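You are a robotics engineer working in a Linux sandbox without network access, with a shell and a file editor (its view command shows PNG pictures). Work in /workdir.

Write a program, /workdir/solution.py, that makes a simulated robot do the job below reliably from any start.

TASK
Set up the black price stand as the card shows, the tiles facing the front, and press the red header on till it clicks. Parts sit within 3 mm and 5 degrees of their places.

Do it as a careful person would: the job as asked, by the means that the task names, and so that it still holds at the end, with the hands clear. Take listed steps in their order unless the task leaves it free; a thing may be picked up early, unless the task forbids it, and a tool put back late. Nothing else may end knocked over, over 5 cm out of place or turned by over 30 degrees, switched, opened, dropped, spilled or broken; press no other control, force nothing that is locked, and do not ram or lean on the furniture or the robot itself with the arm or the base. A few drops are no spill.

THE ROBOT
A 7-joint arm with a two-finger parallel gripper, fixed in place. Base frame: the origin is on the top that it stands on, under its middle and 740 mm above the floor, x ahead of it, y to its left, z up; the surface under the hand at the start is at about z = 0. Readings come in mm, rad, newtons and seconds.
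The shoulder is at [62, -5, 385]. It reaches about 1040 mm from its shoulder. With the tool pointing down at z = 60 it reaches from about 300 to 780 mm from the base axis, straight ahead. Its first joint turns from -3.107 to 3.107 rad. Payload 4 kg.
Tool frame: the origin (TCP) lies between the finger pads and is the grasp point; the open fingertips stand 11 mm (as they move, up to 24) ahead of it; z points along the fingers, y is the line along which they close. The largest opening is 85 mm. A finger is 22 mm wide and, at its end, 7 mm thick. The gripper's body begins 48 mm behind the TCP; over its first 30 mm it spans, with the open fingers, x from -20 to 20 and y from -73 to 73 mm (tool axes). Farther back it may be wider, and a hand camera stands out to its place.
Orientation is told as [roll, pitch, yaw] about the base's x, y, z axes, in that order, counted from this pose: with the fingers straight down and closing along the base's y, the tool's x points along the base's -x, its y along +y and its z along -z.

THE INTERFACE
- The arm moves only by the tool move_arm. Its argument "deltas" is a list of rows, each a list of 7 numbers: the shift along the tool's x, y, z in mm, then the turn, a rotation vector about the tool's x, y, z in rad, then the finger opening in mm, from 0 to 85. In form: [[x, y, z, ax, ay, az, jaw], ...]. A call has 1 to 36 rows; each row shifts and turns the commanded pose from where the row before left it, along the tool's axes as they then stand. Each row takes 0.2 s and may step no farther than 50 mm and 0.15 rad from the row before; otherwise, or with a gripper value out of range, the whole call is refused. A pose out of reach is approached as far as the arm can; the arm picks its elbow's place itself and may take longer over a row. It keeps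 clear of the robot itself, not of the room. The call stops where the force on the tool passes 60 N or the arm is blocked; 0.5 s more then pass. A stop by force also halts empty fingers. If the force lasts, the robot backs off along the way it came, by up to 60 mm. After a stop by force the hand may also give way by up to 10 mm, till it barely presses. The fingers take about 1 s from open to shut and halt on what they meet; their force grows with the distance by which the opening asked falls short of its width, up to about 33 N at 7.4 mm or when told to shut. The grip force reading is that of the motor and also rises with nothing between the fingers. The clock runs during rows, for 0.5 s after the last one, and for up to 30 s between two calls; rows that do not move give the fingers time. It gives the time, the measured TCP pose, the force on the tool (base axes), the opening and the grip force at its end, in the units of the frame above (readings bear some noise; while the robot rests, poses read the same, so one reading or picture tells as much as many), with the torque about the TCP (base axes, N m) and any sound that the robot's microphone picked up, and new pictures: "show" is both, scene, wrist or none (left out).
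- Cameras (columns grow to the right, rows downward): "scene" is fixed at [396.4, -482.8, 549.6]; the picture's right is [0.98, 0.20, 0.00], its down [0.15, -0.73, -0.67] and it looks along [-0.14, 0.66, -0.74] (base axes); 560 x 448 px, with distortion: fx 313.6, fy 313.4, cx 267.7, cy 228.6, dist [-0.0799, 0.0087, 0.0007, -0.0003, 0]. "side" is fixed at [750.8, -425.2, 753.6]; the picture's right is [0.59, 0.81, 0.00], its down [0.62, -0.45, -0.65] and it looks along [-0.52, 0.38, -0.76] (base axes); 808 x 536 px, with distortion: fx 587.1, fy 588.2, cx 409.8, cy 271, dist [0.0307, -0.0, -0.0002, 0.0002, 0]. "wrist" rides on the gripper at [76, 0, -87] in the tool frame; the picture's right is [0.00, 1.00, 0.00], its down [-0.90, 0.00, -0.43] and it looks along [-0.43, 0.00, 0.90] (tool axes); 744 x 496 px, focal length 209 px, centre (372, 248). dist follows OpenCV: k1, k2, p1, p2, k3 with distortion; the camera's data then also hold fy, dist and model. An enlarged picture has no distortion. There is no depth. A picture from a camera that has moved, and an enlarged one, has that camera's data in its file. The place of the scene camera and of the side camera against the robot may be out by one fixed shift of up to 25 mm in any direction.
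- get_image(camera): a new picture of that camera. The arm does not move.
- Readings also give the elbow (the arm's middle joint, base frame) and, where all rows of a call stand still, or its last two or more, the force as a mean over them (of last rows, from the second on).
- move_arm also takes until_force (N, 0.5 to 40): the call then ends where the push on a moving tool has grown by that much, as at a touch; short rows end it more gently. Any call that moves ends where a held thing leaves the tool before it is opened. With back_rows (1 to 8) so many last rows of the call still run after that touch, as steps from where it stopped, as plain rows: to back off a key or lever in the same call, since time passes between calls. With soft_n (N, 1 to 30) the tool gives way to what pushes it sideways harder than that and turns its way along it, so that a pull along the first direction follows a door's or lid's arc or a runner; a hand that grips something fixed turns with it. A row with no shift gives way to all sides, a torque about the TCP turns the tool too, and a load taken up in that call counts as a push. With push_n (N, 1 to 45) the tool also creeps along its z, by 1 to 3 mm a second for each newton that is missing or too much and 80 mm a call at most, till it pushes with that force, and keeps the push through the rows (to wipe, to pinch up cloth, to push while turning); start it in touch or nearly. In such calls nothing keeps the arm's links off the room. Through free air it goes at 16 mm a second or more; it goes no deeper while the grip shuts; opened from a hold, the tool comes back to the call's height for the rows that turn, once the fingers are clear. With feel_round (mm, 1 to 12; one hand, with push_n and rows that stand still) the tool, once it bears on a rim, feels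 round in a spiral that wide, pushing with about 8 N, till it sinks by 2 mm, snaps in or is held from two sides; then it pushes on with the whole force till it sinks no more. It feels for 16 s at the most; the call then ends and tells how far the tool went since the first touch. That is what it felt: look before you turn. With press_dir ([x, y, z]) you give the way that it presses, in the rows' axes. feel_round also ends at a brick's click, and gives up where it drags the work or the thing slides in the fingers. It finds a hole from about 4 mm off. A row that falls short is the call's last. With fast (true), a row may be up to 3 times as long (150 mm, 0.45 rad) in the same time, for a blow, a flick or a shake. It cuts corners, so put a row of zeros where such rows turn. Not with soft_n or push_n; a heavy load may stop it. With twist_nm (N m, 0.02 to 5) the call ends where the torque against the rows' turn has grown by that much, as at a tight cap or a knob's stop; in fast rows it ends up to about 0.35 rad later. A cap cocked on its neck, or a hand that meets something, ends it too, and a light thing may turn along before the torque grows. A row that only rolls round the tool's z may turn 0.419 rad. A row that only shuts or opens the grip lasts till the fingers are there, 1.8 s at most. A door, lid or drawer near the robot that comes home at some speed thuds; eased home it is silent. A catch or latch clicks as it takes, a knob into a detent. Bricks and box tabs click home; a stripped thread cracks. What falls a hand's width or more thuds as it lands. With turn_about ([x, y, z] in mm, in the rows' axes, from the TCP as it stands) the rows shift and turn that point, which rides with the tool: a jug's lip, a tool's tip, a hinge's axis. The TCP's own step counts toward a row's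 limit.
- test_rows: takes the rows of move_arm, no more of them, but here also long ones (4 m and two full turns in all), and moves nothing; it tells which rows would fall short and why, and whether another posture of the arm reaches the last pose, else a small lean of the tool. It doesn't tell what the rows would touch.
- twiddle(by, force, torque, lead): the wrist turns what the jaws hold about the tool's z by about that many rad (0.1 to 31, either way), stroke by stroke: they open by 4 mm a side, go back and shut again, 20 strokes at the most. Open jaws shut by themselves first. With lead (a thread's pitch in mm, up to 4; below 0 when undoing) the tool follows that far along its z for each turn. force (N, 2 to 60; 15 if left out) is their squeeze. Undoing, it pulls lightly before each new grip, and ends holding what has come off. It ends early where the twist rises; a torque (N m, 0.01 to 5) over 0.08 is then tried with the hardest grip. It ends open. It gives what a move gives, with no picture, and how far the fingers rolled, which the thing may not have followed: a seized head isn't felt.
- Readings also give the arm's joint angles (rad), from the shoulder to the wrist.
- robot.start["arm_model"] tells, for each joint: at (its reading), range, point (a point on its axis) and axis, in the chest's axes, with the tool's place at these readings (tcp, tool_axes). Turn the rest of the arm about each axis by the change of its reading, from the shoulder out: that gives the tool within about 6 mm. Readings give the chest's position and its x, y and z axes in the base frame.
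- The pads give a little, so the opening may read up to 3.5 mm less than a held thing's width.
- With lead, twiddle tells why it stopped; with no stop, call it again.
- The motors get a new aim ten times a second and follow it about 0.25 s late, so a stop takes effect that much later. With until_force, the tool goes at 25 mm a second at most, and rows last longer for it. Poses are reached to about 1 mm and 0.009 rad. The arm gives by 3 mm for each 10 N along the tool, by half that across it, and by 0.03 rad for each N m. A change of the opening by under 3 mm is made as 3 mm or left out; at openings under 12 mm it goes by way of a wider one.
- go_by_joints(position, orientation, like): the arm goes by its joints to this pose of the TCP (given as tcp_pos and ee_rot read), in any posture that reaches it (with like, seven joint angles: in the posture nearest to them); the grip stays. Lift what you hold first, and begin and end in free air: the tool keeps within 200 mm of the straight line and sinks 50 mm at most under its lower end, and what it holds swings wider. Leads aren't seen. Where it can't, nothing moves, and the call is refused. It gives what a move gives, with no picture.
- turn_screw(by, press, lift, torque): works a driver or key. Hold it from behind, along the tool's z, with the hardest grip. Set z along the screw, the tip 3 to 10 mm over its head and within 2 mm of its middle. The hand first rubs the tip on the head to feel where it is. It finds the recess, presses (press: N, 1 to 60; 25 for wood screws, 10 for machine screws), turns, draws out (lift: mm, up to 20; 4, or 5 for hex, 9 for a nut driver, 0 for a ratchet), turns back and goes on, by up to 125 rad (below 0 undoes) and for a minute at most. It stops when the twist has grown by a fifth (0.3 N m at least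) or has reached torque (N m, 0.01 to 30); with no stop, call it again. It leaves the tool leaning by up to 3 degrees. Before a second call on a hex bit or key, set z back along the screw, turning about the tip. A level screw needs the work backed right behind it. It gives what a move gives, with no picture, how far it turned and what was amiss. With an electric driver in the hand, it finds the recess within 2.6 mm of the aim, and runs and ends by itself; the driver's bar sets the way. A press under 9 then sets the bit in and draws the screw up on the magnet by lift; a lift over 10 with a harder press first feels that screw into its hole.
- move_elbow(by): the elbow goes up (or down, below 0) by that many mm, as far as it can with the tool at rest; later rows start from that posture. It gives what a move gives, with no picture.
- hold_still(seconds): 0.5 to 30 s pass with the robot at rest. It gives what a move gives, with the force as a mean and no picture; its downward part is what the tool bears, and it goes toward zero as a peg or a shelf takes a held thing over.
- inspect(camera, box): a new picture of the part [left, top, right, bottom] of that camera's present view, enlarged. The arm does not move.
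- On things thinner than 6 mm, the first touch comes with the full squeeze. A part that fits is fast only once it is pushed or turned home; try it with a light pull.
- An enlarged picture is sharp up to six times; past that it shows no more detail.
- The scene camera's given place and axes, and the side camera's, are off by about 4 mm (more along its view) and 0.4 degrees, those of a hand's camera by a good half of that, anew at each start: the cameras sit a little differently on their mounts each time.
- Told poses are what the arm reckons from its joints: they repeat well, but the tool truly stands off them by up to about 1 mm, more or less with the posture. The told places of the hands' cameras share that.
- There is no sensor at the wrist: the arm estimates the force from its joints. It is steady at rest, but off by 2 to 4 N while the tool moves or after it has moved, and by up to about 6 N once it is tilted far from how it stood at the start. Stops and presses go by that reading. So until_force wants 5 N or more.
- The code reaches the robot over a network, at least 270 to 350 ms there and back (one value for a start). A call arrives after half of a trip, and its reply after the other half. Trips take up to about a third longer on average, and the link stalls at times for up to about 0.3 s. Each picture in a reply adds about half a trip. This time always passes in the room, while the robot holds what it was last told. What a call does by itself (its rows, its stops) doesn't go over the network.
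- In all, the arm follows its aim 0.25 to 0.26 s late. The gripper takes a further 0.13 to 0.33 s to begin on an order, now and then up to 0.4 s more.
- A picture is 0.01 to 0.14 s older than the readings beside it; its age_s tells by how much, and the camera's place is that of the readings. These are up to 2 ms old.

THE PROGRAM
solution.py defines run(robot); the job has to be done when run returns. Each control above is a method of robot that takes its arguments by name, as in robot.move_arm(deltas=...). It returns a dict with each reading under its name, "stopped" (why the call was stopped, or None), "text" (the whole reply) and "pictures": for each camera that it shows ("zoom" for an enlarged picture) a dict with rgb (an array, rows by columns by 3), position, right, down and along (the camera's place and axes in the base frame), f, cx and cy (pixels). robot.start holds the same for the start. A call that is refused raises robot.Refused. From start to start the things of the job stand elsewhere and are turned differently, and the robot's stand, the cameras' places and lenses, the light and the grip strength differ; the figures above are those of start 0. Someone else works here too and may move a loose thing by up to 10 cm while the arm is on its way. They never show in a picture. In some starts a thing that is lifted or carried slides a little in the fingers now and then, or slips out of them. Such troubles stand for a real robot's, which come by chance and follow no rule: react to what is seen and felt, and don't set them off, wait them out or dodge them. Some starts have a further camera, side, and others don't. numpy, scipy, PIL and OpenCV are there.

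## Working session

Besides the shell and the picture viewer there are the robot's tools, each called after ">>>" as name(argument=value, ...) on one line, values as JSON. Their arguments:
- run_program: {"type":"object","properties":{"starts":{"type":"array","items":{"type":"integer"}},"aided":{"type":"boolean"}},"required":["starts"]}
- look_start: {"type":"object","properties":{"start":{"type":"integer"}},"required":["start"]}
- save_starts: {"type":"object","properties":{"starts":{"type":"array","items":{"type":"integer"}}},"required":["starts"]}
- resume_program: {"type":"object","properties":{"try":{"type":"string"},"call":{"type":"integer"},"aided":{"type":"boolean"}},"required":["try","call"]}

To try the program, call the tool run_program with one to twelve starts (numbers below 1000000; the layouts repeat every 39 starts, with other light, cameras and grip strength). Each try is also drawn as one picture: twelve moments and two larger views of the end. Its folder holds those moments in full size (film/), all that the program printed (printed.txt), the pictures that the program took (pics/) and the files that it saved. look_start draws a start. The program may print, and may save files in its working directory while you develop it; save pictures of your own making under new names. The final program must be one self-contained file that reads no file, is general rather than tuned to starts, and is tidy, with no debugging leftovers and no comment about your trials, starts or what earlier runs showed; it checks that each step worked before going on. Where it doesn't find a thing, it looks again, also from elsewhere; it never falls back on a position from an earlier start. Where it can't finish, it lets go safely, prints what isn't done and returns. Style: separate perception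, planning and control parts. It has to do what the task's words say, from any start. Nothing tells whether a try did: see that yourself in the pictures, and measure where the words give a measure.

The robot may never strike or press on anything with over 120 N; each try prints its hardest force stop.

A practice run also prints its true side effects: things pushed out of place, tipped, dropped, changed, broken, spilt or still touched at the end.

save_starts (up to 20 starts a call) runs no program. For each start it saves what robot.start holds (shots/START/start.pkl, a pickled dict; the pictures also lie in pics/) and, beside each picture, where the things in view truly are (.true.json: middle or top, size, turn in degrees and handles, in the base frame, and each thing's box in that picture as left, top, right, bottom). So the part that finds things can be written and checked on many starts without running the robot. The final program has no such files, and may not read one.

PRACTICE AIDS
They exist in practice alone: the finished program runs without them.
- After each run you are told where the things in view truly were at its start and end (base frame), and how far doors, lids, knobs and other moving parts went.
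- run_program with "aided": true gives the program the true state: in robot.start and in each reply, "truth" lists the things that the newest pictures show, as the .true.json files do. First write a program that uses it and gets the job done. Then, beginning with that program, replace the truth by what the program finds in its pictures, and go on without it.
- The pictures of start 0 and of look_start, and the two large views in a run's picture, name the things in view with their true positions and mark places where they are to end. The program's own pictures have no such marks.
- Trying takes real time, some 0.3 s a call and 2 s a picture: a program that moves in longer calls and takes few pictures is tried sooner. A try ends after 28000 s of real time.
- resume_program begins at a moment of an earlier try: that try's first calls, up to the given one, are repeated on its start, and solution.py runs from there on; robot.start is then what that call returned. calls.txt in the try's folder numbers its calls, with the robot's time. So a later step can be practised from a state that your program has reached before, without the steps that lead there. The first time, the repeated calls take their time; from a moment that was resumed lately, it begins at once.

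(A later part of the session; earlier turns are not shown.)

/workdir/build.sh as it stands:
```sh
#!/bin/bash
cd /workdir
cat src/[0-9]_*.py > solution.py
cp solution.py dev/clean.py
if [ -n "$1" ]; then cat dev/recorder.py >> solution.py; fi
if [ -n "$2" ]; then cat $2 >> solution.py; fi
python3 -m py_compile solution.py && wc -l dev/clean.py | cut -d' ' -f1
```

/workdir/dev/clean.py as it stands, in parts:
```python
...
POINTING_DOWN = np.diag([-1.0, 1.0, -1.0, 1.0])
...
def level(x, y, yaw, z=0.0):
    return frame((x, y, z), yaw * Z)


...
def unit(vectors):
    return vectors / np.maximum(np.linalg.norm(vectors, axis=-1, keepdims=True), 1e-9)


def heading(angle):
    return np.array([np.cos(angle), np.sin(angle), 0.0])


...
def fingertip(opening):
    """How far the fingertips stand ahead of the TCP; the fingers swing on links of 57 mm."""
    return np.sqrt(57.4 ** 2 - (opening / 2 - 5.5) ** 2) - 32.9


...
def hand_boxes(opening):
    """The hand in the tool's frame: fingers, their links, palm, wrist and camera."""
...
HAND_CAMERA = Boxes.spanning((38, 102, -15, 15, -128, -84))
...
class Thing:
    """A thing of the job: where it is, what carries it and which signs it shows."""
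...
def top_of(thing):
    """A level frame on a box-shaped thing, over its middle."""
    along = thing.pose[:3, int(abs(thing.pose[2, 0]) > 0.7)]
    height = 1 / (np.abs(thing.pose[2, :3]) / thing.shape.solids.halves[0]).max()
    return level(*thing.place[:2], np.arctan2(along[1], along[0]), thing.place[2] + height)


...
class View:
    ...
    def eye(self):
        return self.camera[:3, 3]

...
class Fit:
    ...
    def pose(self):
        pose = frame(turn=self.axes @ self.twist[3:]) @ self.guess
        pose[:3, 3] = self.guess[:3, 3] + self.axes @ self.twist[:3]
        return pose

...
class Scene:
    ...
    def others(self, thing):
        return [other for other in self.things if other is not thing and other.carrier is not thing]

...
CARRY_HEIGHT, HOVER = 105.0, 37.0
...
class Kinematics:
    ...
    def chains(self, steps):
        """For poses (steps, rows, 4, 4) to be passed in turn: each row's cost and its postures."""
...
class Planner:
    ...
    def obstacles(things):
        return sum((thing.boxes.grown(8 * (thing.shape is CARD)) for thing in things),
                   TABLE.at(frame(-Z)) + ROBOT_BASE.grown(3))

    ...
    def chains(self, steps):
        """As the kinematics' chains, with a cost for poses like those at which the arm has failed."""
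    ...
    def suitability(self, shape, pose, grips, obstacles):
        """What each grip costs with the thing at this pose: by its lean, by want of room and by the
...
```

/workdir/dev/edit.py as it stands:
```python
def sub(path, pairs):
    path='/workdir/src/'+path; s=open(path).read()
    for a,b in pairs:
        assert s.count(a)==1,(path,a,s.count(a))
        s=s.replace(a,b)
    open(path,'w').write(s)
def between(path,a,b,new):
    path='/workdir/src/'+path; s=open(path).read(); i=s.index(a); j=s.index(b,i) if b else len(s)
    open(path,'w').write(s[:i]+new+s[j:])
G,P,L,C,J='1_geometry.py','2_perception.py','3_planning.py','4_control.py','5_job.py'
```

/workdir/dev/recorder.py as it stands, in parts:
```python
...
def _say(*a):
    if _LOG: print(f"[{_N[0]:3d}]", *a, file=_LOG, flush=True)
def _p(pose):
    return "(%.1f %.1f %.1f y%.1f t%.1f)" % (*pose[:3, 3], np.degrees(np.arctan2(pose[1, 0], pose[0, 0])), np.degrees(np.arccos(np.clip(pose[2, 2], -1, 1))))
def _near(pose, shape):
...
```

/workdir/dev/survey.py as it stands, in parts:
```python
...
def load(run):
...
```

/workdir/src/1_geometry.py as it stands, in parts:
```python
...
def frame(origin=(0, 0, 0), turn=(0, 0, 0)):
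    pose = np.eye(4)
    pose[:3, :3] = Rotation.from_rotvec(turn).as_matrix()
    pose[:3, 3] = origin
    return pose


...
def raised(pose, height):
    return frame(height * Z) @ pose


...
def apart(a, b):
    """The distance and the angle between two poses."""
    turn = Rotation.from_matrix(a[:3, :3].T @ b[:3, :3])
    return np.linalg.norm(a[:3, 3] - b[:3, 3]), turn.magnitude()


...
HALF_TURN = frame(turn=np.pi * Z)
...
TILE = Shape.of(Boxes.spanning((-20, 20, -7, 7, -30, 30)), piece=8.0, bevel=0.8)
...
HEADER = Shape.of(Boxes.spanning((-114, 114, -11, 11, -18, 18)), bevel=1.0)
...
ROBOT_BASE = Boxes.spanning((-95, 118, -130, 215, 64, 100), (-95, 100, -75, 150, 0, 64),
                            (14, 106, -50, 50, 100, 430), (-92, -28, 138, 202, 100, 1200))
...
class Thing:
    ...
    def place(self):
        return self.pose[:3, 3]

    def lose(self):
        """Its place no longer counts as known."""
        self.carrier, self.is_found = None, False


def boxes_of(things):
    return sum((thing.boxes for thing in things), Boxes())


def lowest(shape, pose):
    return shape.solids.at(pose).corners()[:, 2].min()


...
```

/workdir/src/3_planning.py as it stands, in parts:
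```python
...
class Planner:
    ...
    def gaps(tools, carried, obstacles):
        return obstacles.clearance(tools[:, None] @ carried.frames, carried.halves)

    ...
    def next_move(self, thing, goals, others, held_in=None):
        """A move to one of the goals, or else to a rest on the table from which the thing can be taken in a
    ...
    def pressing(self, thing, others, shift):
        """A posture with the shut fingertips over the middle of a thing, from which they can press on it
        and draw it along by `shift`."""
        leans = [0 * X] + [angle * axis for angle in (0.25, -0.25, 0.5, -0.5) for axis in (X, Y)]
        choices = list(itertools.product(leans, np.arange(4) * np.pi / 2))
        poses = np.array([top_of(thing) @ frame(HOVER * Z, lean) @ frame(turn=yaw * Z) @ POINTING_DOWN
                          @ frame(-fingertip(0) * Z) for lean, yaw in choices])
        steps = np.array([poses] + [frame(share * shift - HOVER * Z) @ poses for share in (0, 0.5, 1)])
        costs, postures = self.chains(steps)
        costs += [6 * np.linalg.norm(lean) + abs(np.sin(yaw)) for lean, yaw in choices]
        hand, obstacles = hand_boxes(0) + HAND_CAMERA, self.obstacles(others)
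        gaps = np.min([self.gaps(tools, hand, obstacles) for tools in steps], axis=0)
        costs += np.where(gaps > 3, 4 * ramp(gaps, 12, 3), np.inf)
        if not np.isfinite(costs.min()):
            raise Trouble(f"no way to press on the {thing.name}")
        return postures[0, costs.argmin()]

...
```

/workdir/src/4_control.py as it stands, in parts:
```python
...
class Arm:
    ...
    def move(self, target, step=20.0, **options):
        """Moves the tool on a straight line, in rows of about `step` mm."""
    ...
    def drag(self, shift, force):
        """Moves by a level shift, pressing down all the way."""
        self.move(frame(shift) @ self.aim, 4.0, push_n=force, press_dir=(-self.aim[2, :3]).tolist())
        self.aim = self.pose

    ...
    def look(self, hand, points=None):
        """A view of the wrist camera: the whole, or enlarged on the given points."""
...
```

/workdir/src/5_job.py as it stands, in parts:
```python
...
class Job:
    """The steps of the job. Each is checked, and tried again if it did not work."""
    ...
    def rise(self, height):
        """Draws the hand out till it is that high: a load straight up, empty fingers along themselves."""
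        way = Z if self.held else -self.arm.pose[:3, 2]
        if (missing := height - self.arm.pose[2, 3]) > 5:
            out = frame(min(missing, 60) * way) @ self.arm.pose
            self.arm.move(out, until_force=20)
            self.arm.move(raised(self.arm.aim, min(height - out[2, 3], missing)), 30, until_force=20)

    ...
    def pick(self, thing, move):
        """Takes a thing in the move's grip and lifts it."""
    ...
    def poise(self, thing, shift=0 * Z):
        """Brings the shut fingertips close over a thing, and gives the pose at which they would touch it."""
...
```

>>> run_program(starts=[185], aided=true)

```text
start 185: the program ran to its end; ended at 393 s after 155 calls; force stops 0; side effects: none; picture: runs/036_start185/film.png
truly, at the start (base frame, mm): price stand middle [455.0, 283.0, 42.0], turned -179.0 degrees; currency tile middle [736.0, 227.0, 39.0], turned -145.0 degrees; number two tile middle [749.0, 334.0, 39.0], turned -145.0 degrees; number six tile middle [267.0, 375.0, 39.0], turned 170.0 degrees; number two tile middle [182.0, 310.0, 39.0], turned 170.0 degrees; sale header middle [484.0, 199.0, 18.0], turned -176.0 degrees; number four tile middle [196.0, 388.0, 39.0], turned 170.0 degrees; number nine tile middle [253.0, 297.0, 39.0], turned 170.0 degrees; tile holder middle [224.0, 343.0, 9.0], turned 170.0 degrees; number nine tile middle [690.0, 293.0, 39.0], turned -145.0 degrees
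truly, at the end (base frame, mm): price stand middle [455.0, 283.0, 42.0], turned -179.0 degrees; currency tile middle [524.0, 284.0, 43.0], turned -180.0 degrees; number two tile middle [478.0, 283.0, 43.0], turned -179.0 degrees; number six tile middle [432.0, 283.0, 43.0], turned -179.0 degrees; number two tile middle [386.0, 283.0, 43.0], turned -179.0 degrees; sale header middle [455.0, 283.0, 92.0], turned -179.0 degrees; number nine tile middle [253.0, 297.0, 39.0], turned 170.0 degrees; number nine tile middle [690.0, 293.0, 39.0], turned -145.0 degrees; tile holder middle [224.0, 343.0, 9.0], turned 170.0 degrees; number four tile middle [196.0, 388.0, 39.0], turned 170.0 degrees; price change card middle [624.0, 15.0, 133.0], turned 178.0 degrees; tile holder middle [742.0, 280.0, 9.0], turned -145.0 degrees; number three tile middle [795.0, 268.0, 39.0], turned -145.0 degrees
Trying again, as the header is not where it was.
The price stand is set up as the card shows, and the header has clicked on.
calls 155 cpu 36 MB 534 GOOD 1.2 mm 1 deg
```

```bash
cd /workdir && cat > dev/x_hem.py <<'E'

# dev only: puts the last tile and the header right up against the stand, to practise the sliding
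_STAGED = set()
_persist0 = Job.persist
def _stage(job, thing, rng, state):
    stand = job.scene.stand
    if not state:
        tips = [frame(turn=np.pi / 2 * X), frame(turn=-np.pi / 2 * X)] if rng.random() < 0.7 or thing.shape is TILE else [np.eye(4)]
        spin = frame(turn=np.pi / 2 * Z) if thing.shape is TILE and rng.random() < 0.5 else np.eye(4)
        x, options = rng.uniform(-15, 15) if thing.shape is HEADER else rng.uniform(-90, 90), []
        for side in rng.permutation([1, -1]):
            depth = (spin @ tips[0] @ np.r_[thing.shape.solids.halves[0], 0])
            depth = np.abs((spin @ tips[0])[1, :3]) @ thing.shape.solids.halves[0]
            goals = [stand.pose @ frame((x, side * (37.5 + depth + 45), -lowest(thing.shape, tip))) @ h @ spin @ tip for tip in tips for h in (np.eye(4), HALF_TURN)]
            room = job.planner.gaps(np.array(goals), thing.shape.solids, ROBOT_BASE + boxes_of(job.scene.others(thing))).min()
            options.append((min(room, 30), side, goals))
        _, state["side"], state["goals"] = max(options, key=lambda o: o[0])
    goals = state["goals"]
    if job.held is None and any(apart(thing.pose, g)[0] < 6 and apart(thing.pose, g)[1] < 0.15 for g in goals):
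        shift = -state["side"] * stand.pose[:3, 1] * (44 if thing.pose[2, 2] < 0.5 else 20)
        job.arm.move(raised(job.poise(thing, shift), -10), 1.5, until_force=job.TOUCH)
        before = thing.pose.copy()
        job.arm.drag(shift, job.TOUCH); thing.pose = frame(shift) @ thing.pose; thing.lose(); job.rise(150)
        job.look()
        _say("HEMMED", thing.name, _p(before), shift, _p(thing.pose), _near(thing.pose, thing.shape))
        return True
    if job.held is None:
        job.pick(thing, job.planner.next_move(thing, goals, job.scene.others(thing)))
    job.place(goals)
def _persist(self, step, *arguments):
    rng = np.random.default_rng(int(abs(self.scene.stand.place[0])) + len(_STAGED))
    thing = None
    if step == self.press: thing = self.scene.header
    if step == self.deliver and arguments[0] is list(self.seats)[-1]: thing = arguments[0]
    if thing and thing not in _STAGED:
        _STAGED.add(thing)
        _persist0(self, lambda state: _stage(self, thing, rng, state), {})
    _persist0(self, step, *arguments)
Job.persist = _persist
_draw0 = Job.draw_out
def _draw(self, thing):
    print("draw_out", thing.name); _draw0(self, thing); self.look(); _say("DRAWN", _p(thing.pose), _near(thing.pose, thing.shape))
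Job.draw_out = _draw
E
./build.sh dev dev/x_hem.py
```

```text
1905
```

>>> run_program(starts=[185,179,184,192], aided=true)

```text
start 185: the program ran to its end; ended at 1289 s after 402 calls; force stops 0; side effects: none; picture: runs/037_start185/film.png
truly, at the start (base frame, mm): price stand middle [455.0, 283.0, 42.0], turned -179.0 degrees; currency tile middle [736.0, 227.0, 39.0], turned -145.0 degrees; number two tile middle [749.0, 334.0, 39.0], turned -145.0 degrees; number six tile middle [267.0, 375.0, 39.0], turned 170.0 degrees; number two tile middle [182.0, 310.0, 39.0], turned 170.0 degrees; sale header middle [484.0, 199.0, 18.0], turned -176.0 degrees; number four tile middle [196.0, 388.0, 39.0], turned 170.0 degrees; number nine tile middle [253.0, 297.0, 39.0], turned 170.0 degrees; tile holder middle [224.0, 343.0, 9.0], turned 170.0 degrees; number nine tile middle [690.0, 293.0, 39.0], turned -145.0 degrees
truly, at the end (base frame, mm): price stand middle [455.0, 283.0, 42.0], turned -179.0 degrees; currency tile middle [524.0, 284.0, 43.0], turned -179.0 degrees; number two tile middle [116.0, -63.0, 7.0], turned 131.0 degrees; number six tile middle [432.0, 283.0, 43.0], turned -179.0 degrees; number two tile middle [386.0, 283.0, 43.0], turned -179.0 degrees; sale header middle [484.0, 199.0, 18.0], turned -176.0 degrees; number nine tile middle [253.0, 297.0, 39.0], turned 170.0 degrees; tile holder middle [224.0, 343.0, 9.0], turned 170.0 degrees; price change card middle [624.0, 15.0, 133.0], turned 178.0 degrees; number four tile middle [196.0, 388.0, 39.0], turned 170.0 degrees
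Trying again, as the tile slipped out of the fingers.
Trying again, as the tile slipped out of the fingers.
Trying again, as the tile slipped out of the fingers.
Trying again, as go_by_joints was refused: it found no way there; nothing moved.
Trying again, as the tile slipped out of the fingers.
draw_out tile
Trying again, as no way to take hold of the tile.
draw_out tile
Trying again, as no way to take hold of the tile.
draw_out tile
Trying again, as no way to take hold of the tile.
draw_out tile
Trying again, as no way to take hold of the tile.
draw_out tile
Trying again, as no way to take hold of the tile.
Stopped, as no way to take hold of the tile: 1 of the tiles still to be set, the header not pressed on.
calls 396 cpu 319 MB 578 BAD 115.6 mm 3 deg

start 179: the program ran to its end; ended at 1102 s after 377 calls; force stops 0; side effects: none; picture: runs/037_start179/film.png
truly, at the start (base frame, mm): price stand middle [506.0, 74.0, 42.0], turned 21.0 degrees; currency tile middle [310.0, -43.0, 39.0], turned 64.0 degrees; number two tile middle [351.0, -142.0, 39.0], turned 64.0 degrees; number six tile middle [720.0, 224.0, 39.0], turned 20.0 degrees; number two tile middle [759.0, 324.0, 39.0], turned 20.0 degrees; sale header middle [406.0, 142.0, 18.0], turned 48.0 degrees; number nine tile middle [382.0, -78.0, 39.0], turned 64.0 degrees; tile holder middle [330.0, -93.0, 9.0], turned 64.0 degrees; number three tile middle [278.0, -108.0, 39.0], turned 64.0 degrees; price change card middle [299.0, 262.0, 133.0], turned 42.0 degrees; number nine tile middle [692.0, 299.0, 39.0], turned 20.0 degrees; number four tile middle [787.0, 249.0, 39.0], turned 20.0 degrees; tile holder middle [740.0, 274.0, 9.0], turned 20.0 degrees
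truly, at the end (base frame, mm): price stand middle [506.0, 74.0, 42.0], turned 21.0 degrees; currency tile middle [442.0, 49.0, 43.0], turned 20.0 degrees; number two tile middle [485.0, 65.0, 43.0], turned 20.0 degrees; number six tile middle [528.0, 81.0, 43.0], turned 20.0 degrees; number two tile middle [571.0, 98.0, 43.0], turned 20.0 degrees; sale header middle [506.0, 74.0, 92.0], turned 21.0 degrees; number nine tile middle [382.0, -78.0, 39.0], turned 64.0 degrees; tile holder middle [330.0, -93.0, 9.0], turned 64.0 degrees; number three tile middle [278.0, -108.0, 39.0], turned 64.0 degrees; price change card middle [299.0, 262.0, 133.0], turned 42.0 degrees; number nine tile middle [692.0, 299.0, 39.0], turned 20.0 degrees; number four tile middle [787.0, 249.0, 39.0], turned 20.0 degrees; tile holder middle [740.0, 274.0, 9.0], turned 20.0 degrees
draw_out header
The price stand is set up as the card shows, and the header has clicked on.
calls 376 cpu 201 MB 547 GOOD 1.3 mm 1 deg

start 184: the program ran to its end; ended at 1215 s after 394 calls; force stops 0; side effects: none; picture: runs/037_start184/film.png
truly, at the start (base frame, mm): price stand middle [494.0, 313.0, 42.0], turned 178.0 degrees; currency tile middle [754.0, 156.0, 39.0], turned -153.0 degrees; number two tile middle [782.0, 260.0, 39.0], turned -153.0 degrees; number six tile middle [282.0, 358.0, 39.0], turned -177.0 degrees; number two tile middle [214.0, 275.0, 39.0], turned -177.0 degrees; sale header middle [424.0, 173.0, 18.0], turned 168.0 degrees; number nine tile middle [286.0, 278.0, 39.0], turned -177.0 degrees; number four tile middle [210.0, 355.0, 39.0], turned -177.0 degrees; tile holder middle [248.0, 316.0, 9.0], turned -177.0 degrees
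truly, at the end (base frame, mm): price stand middle [494.0, 313.0, 42.0], turned 178.0 degrees; currency tile middle [563.0, 311.0, 43.0], turned 178.0 degrees; number two tile middle [517.0, 312.0, 43.0], turned 178.0 degrees; number six tile middle [471.0, 314.0, 43.0], turned 178.0 degrees; number two tile middle [425.0, 316.0, 43.0], turned 178.0 degrees; sale header middle [494.0, 313.0, 92.0], turned -2.0 degrees; number nine tile middle [286.0, 278.0, 39.0], turned -177.0 degrees; number nine tile middle [718.0, 228.0, 39.0], turned -153.0 degrees; tile holder middle [248.0, 316.0, 9.0], turned -177.0 degrees; number four tile middle [210.0, 354.0, 39.0], turned -177.0 degrees; tile holder middle [768.0, 208.0, 9.0], turned -153.0 degrees; price change card middle [443.0, 0.0, 133.0], turned 180.0 degrees; number three tile middle [818.0, 189.0, 39.0], turned -153.0 degrees
Trying again, as the tile is not where it was.
Trying again, as the tile slipped out of the fingers.
draw_out header
The price stand is set up as the card shows, and the header has clicked on.
calls 394 cpu 262 MB 504 GOOD 0.6 mm 0 deg

start 192: the program ran to its end; ended at 808 s after 270 calls; force stops 0; side effects: none; picture: runs/037_start192/film.png
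truly, at the start (base frame, mm): price stand middle [468.0, -181.0, 42.0], turned -159.0 degrees; currency tile middle [717.0, -263.0, 39.0], turned -170.0 degrees; number two tile middle [774.0, -172.0, 39.0], turned -170.0 degrees; number six tile middle [278.0, -166.0, 39.0], turned -180.0 degrees; number two tile middle [206.0, -246.0, 39.0], turned -180.0 degrees; sale header middle [429.0, -343.0, 18.0], turned 160.0 degrees
truly, at the end (base frame, mm): price stand middle [528.0, -139.0, 42.0], turned -158.0 degrees; currency tile middle [592.0, -114.0, 43.0], turned -158.0 degrees; number two tile middle [549.0, -131.0, 43.0], turned -158.0 degrees; number six tile middle [506.0, -147.0, 43.0], turned -158.0 degrees; number two tile middle [464.0, -164.0, 43.0], turned -159.0 degrees; sale header middle [528.0, -139.0, 92.0], turned -158.0 degrees; number nine tile middle [703.0, -184.0, 39.0], turned -170.0 degrees; number nine tile middle [278.0, -246.0, 39.0], turned -180.0 degrees; tile holder middle [746.0, -217.0, 9.0], turned -170.0 degrees; tile holder middle [242.0, -206.0, 9.0], turned -180.0 degrees; number four tile middle [206.0, -166.0, 39.0], turned -180.0 degrees; number three tile middle [788.0, -251.0, 39.0], turned -170.0 degrees
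Trying again, as the stand is not where it was.
The price stand is set up as the card shows, and the header has clicked on.
calls 270 cpu 105 MB 460 GOOD 0.9 mm 1 deg
```

```bash
cd /workdir && for s in 179 184 192; do echo == $s; grep -E "HEMMED|WAY_OUT|DRAWN|push_n" runs/037_start$s/trace.txt | cut -c1-230 | sed "s/'press_dir': \[[^]]*\]//"; done; echo == 185; grep -E "HEMMED|WAY_OUT|DRAWN|push_n|RECOVER|\] move|  put|tumbled" runs/037_start185/trace.txt | tail -32 | cut -c1-190
```

```text
== 179
[131]     move_arm {'push_n': 10.0, } [450.1 -22.1  37.9] F [ 0.  -2.5  9.4] w 0.0  
[134] HEMMED tile (464.0 -62.4 7.2 y20.5 t90.0) [-15.45  41.2    0.03] (448.5 -21.2 7.3 y20.5 t90.0) err[-1.5 0.4 0.3 y-0.5 tilt90]
[250]     move_arm {'push_n': 10.0, } [480.1 125.6  45.7] F [-1.1  1.5  9.5] w 0.0  
[253] HEMMED header (463.9 164.2 11.9 y20.3 t90.0) [ 15.44 -41.2   -0.07] (479.4 123.0 11.8 y20.3 t90.0) err[-0.9 -3.9 0.8 y1.3 tilt90]
[263] WAY_OUT header (478.9 126.3 11.1 y18.7 t90.0) [-11.48  27.72   0.  ] err[-0.4 -0.7 0.1 y-0.3 tilt90]
[269]     move_arm {'push_n': 10.0, } [470.3 152.4  45.8] F [ 0.8 -4.   9.1] w 0.0  
[272] DRAWN (467.4 153.8 11.9 y18.8 t90.0) err[-2.0 2.5 0.9 y2.8 tilt90]
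[362]     move_arm {'push_n': 10.0, 'feel_round': 4, } [516.6  77.4 108.5] F [-1.3  0.4  2.2] w 22.0 STOP stopped in row 4: it sank and bears again, or i
== 184
[147]     move_arm {'push_n': 10.0, } [449.5 387.1  37.7] F [-1.3  4.9 11.5] w 0.0  
[150] HEMMED tile (449.3 426.2 7.2 y-2.2 t90.0) [ -1.65 -43.97  -0.01] (447.7 382.2 7.2 y-2.2 t90.0) err[-2.2 -4.9 0.2 y-0.2 tilt90]
[307]     move_arm {'push_n': 10.0, } [486.4 252.5  45.8] F [ 0.6 -5.5 12.2] w 0.0  
[310] HEMMED header (482.8 211.3 11.9 y-1.9 t90.0) [ 1.62 43.97 -0.04] (484.4 255.3 11.9 y-1.9 t90.0) err[1.9 -3.1 0.9 y3.1 tilt90]
[320] WAY_OUT header (486.5 250.9 11.1 y174.7 t90.0) [-30.61 -73.91   0.  ] err[-0.6 1.0 0.1 y-0.3 tilt90]
[326]     move_arm {'push_n': 10.0, } [459.5 181.   45.7] F [2.3 4.6 9.9] w 0.0  
[329] DRAWN (455.9 177.4 11.0 y174.5 t90.0) err[2.4 5.5 0.0 y-8.5 tilt90]
== 192
[128]     move_arm {'push_n': 10.0, } [535.2 -73.2  37.7] F [-1.3  2.6  9.5] w 0.0  
[131] HEMMED tile (515.7 -33.6 7.4 y-68.4 t90.0) [ 16.23 -40.9    0.02] (531.9 -74.5 7.4 y-68.4 t90.0) err[0.6 -2.5 0.4 y-0.4 tilt90]
[226]     move_arm {'push_n': 10.0, } [508.3 -67.   59.8] F [-1.7  2.9  9.2] w 0.0  
[229] HEMMED header (500.9 -49.1 18.0 y-158.3 t0.0) [  7.41 -18.58   0.02] (508.3 -67.7 18.0 y-158.3 t0.0) err[-0.4 -1.6 0.0 y-3.3 tilt0]
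== 185
[142]   put tile (488.9 396.2 112.0 y-14.3 t90.0) -> (536.4 396.7 6.5 y0.6 t90.1) w40 lean 1/0 grip [ -0.08 -25.26   0.41]
[156]     move_arm {'push_n': 10.0, 'press_dir': [-0.0, -0.0, 1.0]} [538.1 356.5  37.6] F [-1.3  3.  11. ] w 0.0  
[159] HEMMED tile (536.0 397.5 7.2 y0.5 t90.0) [  0.43 -44.     0.07] (536.4 353.5 7.3 y0.5 t90.0) err[-2.6 -2.5 0.3 y0.5 tilt90]
[165] tumbled tile (538.9 356.4 7.9 y-179.8 t89.0)err[-0.1 0.4 0.9 y0.2 tilt90] (539.2 320.3 43.9 y179.9 t159.7)err[-15.8 -36.0 0.9 y-1.1 tilt0] (490.6 286.2 33.1 y50.4 t70.3)err[33.4 -2.8 -
[169] move tile (539.2 356.7 7.5 y0.3 t90.7) -> (370.0 380.0 7.0 y-90.0 t90.0) w40 lean 1/0 grip [  0.   -24.64   0.  ]
[179]   put tile (538.3 356.8 111.9 y0.2 t90.0) -> (370.0 380.0 7.0 y-90.0 t90.0) w40 lean 0/0 grip [ -0.08 -24.52   0.21]
[187] move tile (370.7 381.1 7.5 y-89.9 t90.0) -> (280.0 20.0 30.0 y0.0 t0.0) w40 lean 30/60 grip [  0.   -21.34  27.32]
[195] RECOVER the tile slipped out of the fingers
[205] tumbled tile (365.0 380.8 7.0 y-91.5 t90.3)err[0.2 0.0 0.0 y-0.5 tilt90] (374.3 270.8 96.8 y85.1 t86.0)err[11.9 12.0 53.8 y84.1 tilt0] (432.9 270.9 93.4 y-91.1 t91.9)err[-0.7 12.1 50.4
[209] move tile (364.7 381.2 7.1 y-91.7 t88.9) -> (280.0 20.0 30.0 y0.0 t0.0) w40 lean 29/60 grip [  0.   -21.34  27.32]
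[218]   put tile (364.7 381.2 111.8 y-91.7 t89.9) -> (280.0 20.0 30.0 y0.0 t0.0) w40 lean 30/60 grip [ -0.09 -21.09  27.23]
[228] move tile (280.8 24.1 30.8 y0.8 t0.0) -> (478.1 283.7 42.6 y-179.4 t0.1) w14 lean 15/15 grip [ 1.85  0.   25.58]
[239]   put tile (279.8 23.9 134.5 y-0.7 t0.1) -> (478.1 283.7 42.6 y-179.4 t0.1) w14 lean 15/15 grip [ 2.22 -0.1  25.37]
[241] RECOVER the tile slipped out of the fingers
[250] tumbled tile (284.3 144.0 22.0 y-44.3 t89.3)err[0.2 0.2 2.0 y-0.3 tilt90] (429.0 187.8 45.9 y91.2 t88.1)err[4.7 95.2 2.9 y-89.8 tilt0] (430.1 177.8 39.0 y86.5 t89.2)err[3.7 105.1 -4.0 
[254] move tile (284.4 144.1 20.2 y-58.5 t89.0) -> (280.0 20.0 30.0 y-90.0 t0.0) w14 lean 44/45 grip [15.19  0.   15.19]
[263]   put tile (282.6 144.1 125.1 y-85.0 t89.9) -> (280.0 20.0 30.0 y-90.0 t0.0) w14 lean 44/46 grip [14.95 -0.03 15.25]
[273] move tile (279.8 21.5 30.3 y-90.0 t0.0) -> (478.1 283.7 42.6 y-179.4 t0.1) w14 lean 30/30 grip [-5.74  0.   33.6 ]
[278] RECOVER go_by_joints was refused: it found no way there; nothing moved
[279] move tile (279.8 21.5 30.3 y-90.0 t0.0) -> (478.1 283.7 42.6 y-179.4 t0.1) w14 lean 30/30 grip [ 5.74  0.   33.6 ]
[290]   put tile (279.5 22.5 134.4 y-89.8 t0.2) -> (478.1 283.7 42.6 y-179.4 t0.1) w14 lean 30/30 grip [ 5.45 -0.04 34.55]
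[293] RECOVER the tile slipped out of the fingers
[301] tumbled tile (393.4 33.9 115.6 y-7.2 t27.5)err[-3.0 249.1 72.6 y-8.2 tilt0] (391.8 26.5 119.2 y-7.5 t27.3)err[-1.4 256.6 76.2 y-8.5 tilt0] (389.3 29.9 126.3 y-7.1 t27.7)err[1.2 253.1 8
[344] tumbled tile (518.4 68.4 110.5 y169.8 t119.7)err[9.4 215.4 67.5 y-11.2 tilt0] (494.9 50.8 106.6 y-123.2 t90.0)err[33.2 232.7 63.6 y55.8 tilt0] (499.3 50.7 100.8 y-38.2 t152.7)err[28.8 
[360] tumbled tile (382.1 275.0 62.6 y-1.5 t9.5)err[4.0 8.0 19.6 y-2.5 tilt0] (389.2 173.0 126.4 y-69.2 t84.5)err[-1.3 110.1 83.4 y-70.2 tilt0] (395.9 162.4 163.2 y-63.9 t96.1)err[-7.8 120.8
[372] tumbled tile (381.3 274.2 56.7 y0.5 t179.3)err[4.8 8.7 13.7 y-0.5 tilt0] (380.5 271.5 70.4 y-2.1 t166.9)err[5.7 11.4 27.4 y-3.1 tilt0] (391.4 272.6 67.7 y-68.4 t88.7)err[-5.2 10.4 24.7
[384] tumbled tile (116.8 -62.2 10.0 y-48.9 t89.0)err[0.1 -1.1 3.0 y0.1 tilt90] (115.3 -63.3 18.5 y130.7 t64.4)err[0.3 0.7 11.5 y-0.3 tilt90] (116.7 -61.8 24.9 y-49.7 t58.3)err[0.4 -1.3 17.9
[391] RECOVER no way to take hold of the tile
[392] RECOVER no way to take hold of the tile
[393] RECOVER no way to take hold of the tile
[394] RECOVER no way to take hold of the tile
[395] RECOVER no way to take hold of the tile
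```

View /workdir/runs/037_start185/film.png

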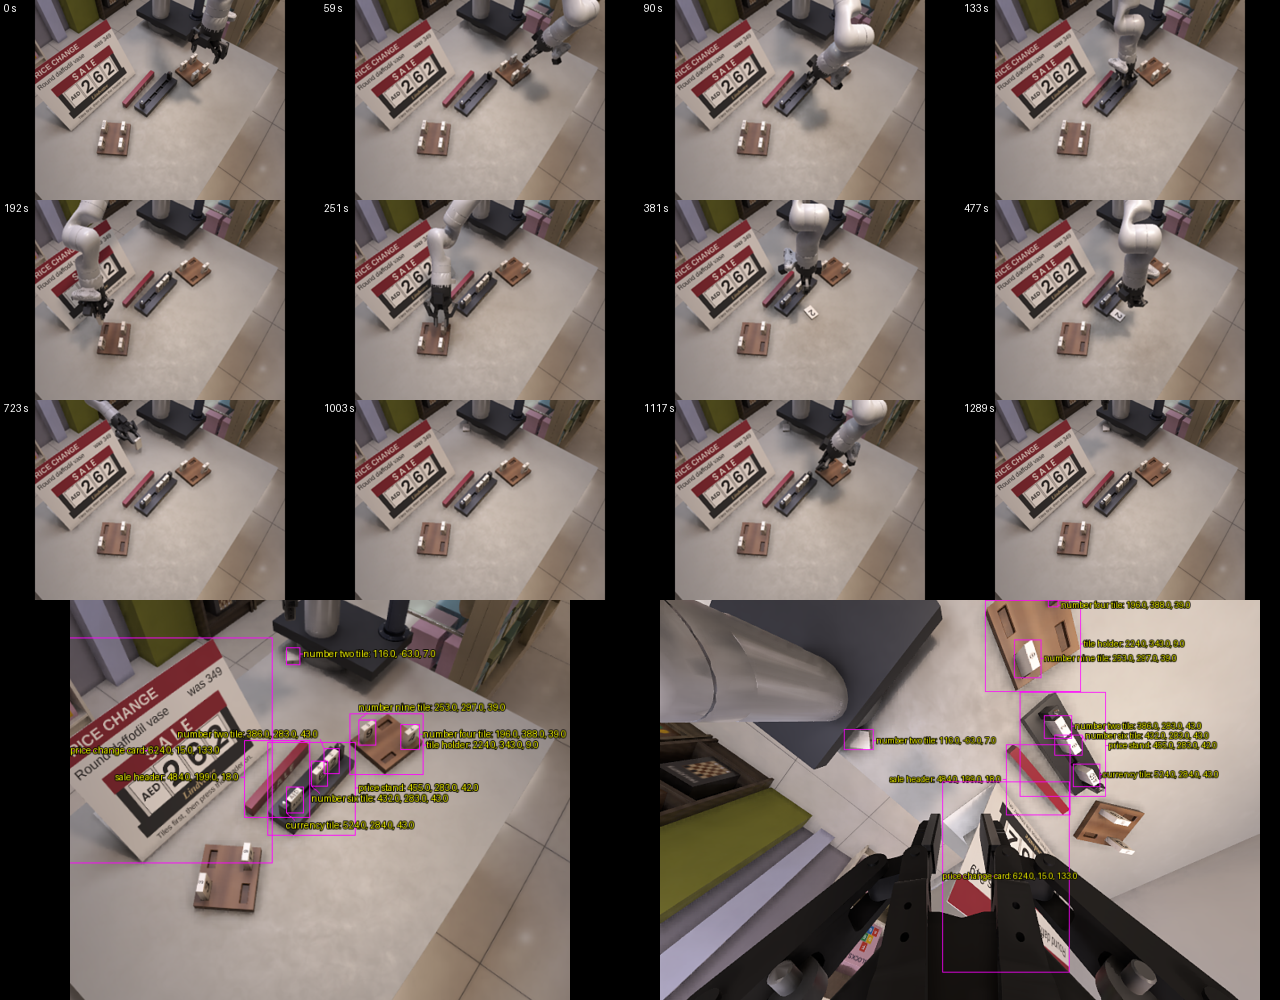

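```bash
cd /workdir && ls shots | head -50 | tr '\n' ' '; cat > /tmp/t.py <<'E'
import sys, pickle, time; sys.path.insert(0,'/workdir/dev')
from clean import *
np.set_printoptions(precision=2, suppress=True, linewidth=200)
start=pickle.load(open('/workdir/shots/1/start.pkl','rb'))
class R: pass
r=R(); r.start=start
j=Job(r); P=j.planner
def tile(x,y,yaw): return Thing('tile',TILE,level(x,y,np.radians(yaw),7)@frame(turn=np.pi/2*X))
def press(thing, shift, angles):
    leans=[0*X]+[a*heading(k*np.pi/4) for a in angles for k in range(8)]
    ch=list(itertools.product(leans,np.arange(4)*np.pi/2))
    poses=np.array([top_of(thing)@frame(HOVER*Z,l)@frame(turn=y*Z)@POINTING_DOWN@frame(-fingertip(0)*Z) for l,y in ch])
    steps=np.array([poses]+[frame(s*shift-HOVER*Z)@poses for s in (0,.5,1)])
    c,p=P.chains(steps)
    g=np.min([P.gaps(t,hand_boxes(0)+HAND_CAMERA,P.obstacles([])) for t in steps],axis=0)
    ok=np.isfinite(c)&(g>3)
    return int(np.isfinite(c).sum()), int((g>3).sum()), int(ok.sum()), [(round(np.linalg.norm(ch[i][0]),2), round(c[i],1)) for i in np.flatnonzero(ok)][:4]
for x,y in ((116,-63),(130,0),(140,0),(160,0),(180,0),(200,0),(220,0),(60,-140),(60,-160),(60,-190),(130,120),(160,140),(100,240)):
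    t=tile(x,y,-49); s=P.suitability(TILE,t.pose,P.grips[TILE],P.obstacles([]))
    d=unit(np.array([x-40,y-20,0.]))
    print((x,y),'grips',int(np.isfinite(s).sum()),'press',press(t,55*d,(.25,.5)),press(t,55*d,(.75,1.0)))
E
python /tmp/t.py
```

```text
0 1 10 11 12 13 14 15 16 17 18 19 2 20 21 22 23 24 25 26 27 28 3 30 31 32 33 34 35 36 37 38 4 5 6 7 8 9 (116, -63) grips 0 press (0, 0, 0, []) (47, 0, 0, [])
(130, 0) grips 0 press (0, 0, 0, []) (47, 0, 0, [])
(140, 0) grips 0 press (0, 4, 0, []) (47, 17, 17, [(np.float64(0.75), np.float64(0.6)), (np.float64(0.75), np.float64(0.3)), (np.float64(0.75), np.float64(0.3)), (np.float64(0.75), np.float64(0.3))])
(160, 0) grips 2 press (4, 14, 4, [(np.float64(0.5), np.float64(1.3)), (np.float64(0.5), np.float64(1.3)), (np.float64(0.5), np.float64(1.3)), (np.float64(0.5), np.float64(1.3))]) (48, 22, 22, [(np.float64(0.75), np.float64(1.0)), (np.float64(0.75), np.float64(0.3)), (np.float64(0.75), np.float64(0.3)), (np.float64(0.75), np.float64(0.3))])
(180, 0) grips 12 press (12, 27, 12, [(np.float64(0.5), np.float64(2.0)), (np.float64(0.5), np.float64(1.4)), (np.float64(0.5), np.float64(1.4)), (np.float64(0.5), np.float64(1.4))]) (48, 27, 26, [(np.float64(0.75), np.float64(0.8)), (np.float64(0.75), np.float64(0.2)), (np.float64(0.75), np.float64(0.2)), (np.float64(0.75), np.float64(0.2))])
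(200, 0) grips 12 press (12, 35, 12, [(np.float64(0.5), np.float64(1.7)), (np.float64(0.5), np.float64(1.1)), (np.float64(0.5), np.float64(1.1)), (np.float64(0.5), np.float64(1.1))]) (47, 35, 33, [(np.float64(0.75), np.float64(1.2)), (np.float64(0.75), np.float64(1.2)), (np.float64(0.75), np.float64(1.6)), (np.float64(0.75), np.float64(0.7))])
(220, 0) grips 12 press (12, 48, 12, [(np.float64(0.5), np.float64(1.3)), (np.float64(0.5), np.float64(0.7)), (np.float64(0.5), np.float64(0.7)), (np.float64(0.5), np.float64(0.7))]) (44, 40, 36, [(np.float64(0.75), np.float64(1.0)), (np.float64(0.75), np.float64(1.0)), (np.float64(0.75), np.float64(1.2)), (np.float64(0.75), np.float64(0.7))])
(60, -140) grips 0 press (12, 0, 0, []) (47, 0, 0, [])
(60, -160) grips 0 press (12, 9, 9, [(np.float64(0.5), np.float64(0.7)), (np.float64(0.5), np.float64(0.3)), (np.float64(0.5), np.float64(0.3)), (np.float64(0.5), np.float64(0.3))]) (44, 21, 21, [(np.float64(0.75), np.float64(0.0)), (np.float64(0.75), np.float64(0.0)), (np.float64(0.75), np.float64(0.7)), (np.float64(0.75), np.float64(0.0))])
(60, -190) grips 20 press (25, 27, 24, [(np.float64(0.25), np.float64(2.2)), (np.float64(0.25), np.float64(2.2)), (np.float64(0.25), np.float64(2.2)), (np.float64(0.25), np.float64(1.2))]) (44, 28, 28, [(np.float64(0.75), np.float64(0.0)), (np.float64(0.75), np.float64(0.0)), (np.float64(0.75), np.float64(0.0)), (np.float64(0.75), np.float64(0.7))])
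(130, 120) grips 0 press (12, 0, 0, []) (40, 0, 0, [])
(160, 140) grips 6 press (19, 16, 8, [(np.float64(0.5), np.float64(0.7)), (np.float64(0.5), np.float64(0.7)), (np.float64(0.5), np.float64(0.7)), (np.float64(0.5), np.float64(0.7))]) (44, 22, 22, [(np.float64(0.75), np.float64(1.9)), (np.float64(0.75), np.float64(1.3)), (np.float64(0.75), np.float64(1.3)), (np.float64(0.75), np.float64(1.3))])
(100, 240) grips 4 press (39, 9, 9, [(np.float64(0.5), np.float64(0.0)), (np.float64(0.5), np.float64(0.7)), (np.float64(0.5), np.float64(0.0)), (np.float64(0.5), np.float64(0.0))]) (43, 23, 23, [(np.float64(0.75), np.float64(0.0)), (np.float64(0.75), np.float64(0.7)), (np.float64(0.75), np.float64(0.0)), (np.float64(0.75), np.float64(0.0))])
```

```bash
cd /workdir/dev && cat > /tmp/e.py <<'E'
import sys; sys.path.insert(0,'/workdir/dev')
from edit import *
sub(L,[('''        leans = [0 * X] + [angle * axis for angle in (0.25, -0.25, 0.5, -0.5) for axis in (X, Y)]
''','''        leans = [0 * X] + [angle * axis for angle in (0.25, 0.5, 0.8) for axis in (X, -X, Y, -Y)]
''')])
E
python /tmp/e.py; cd .. ; sed -i 's/^    if step == self.deliver and arguments.*$/    pass/' dev/x_hem.py; ./build.sh dev dev/x_hem.py
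```

```text
1905
```

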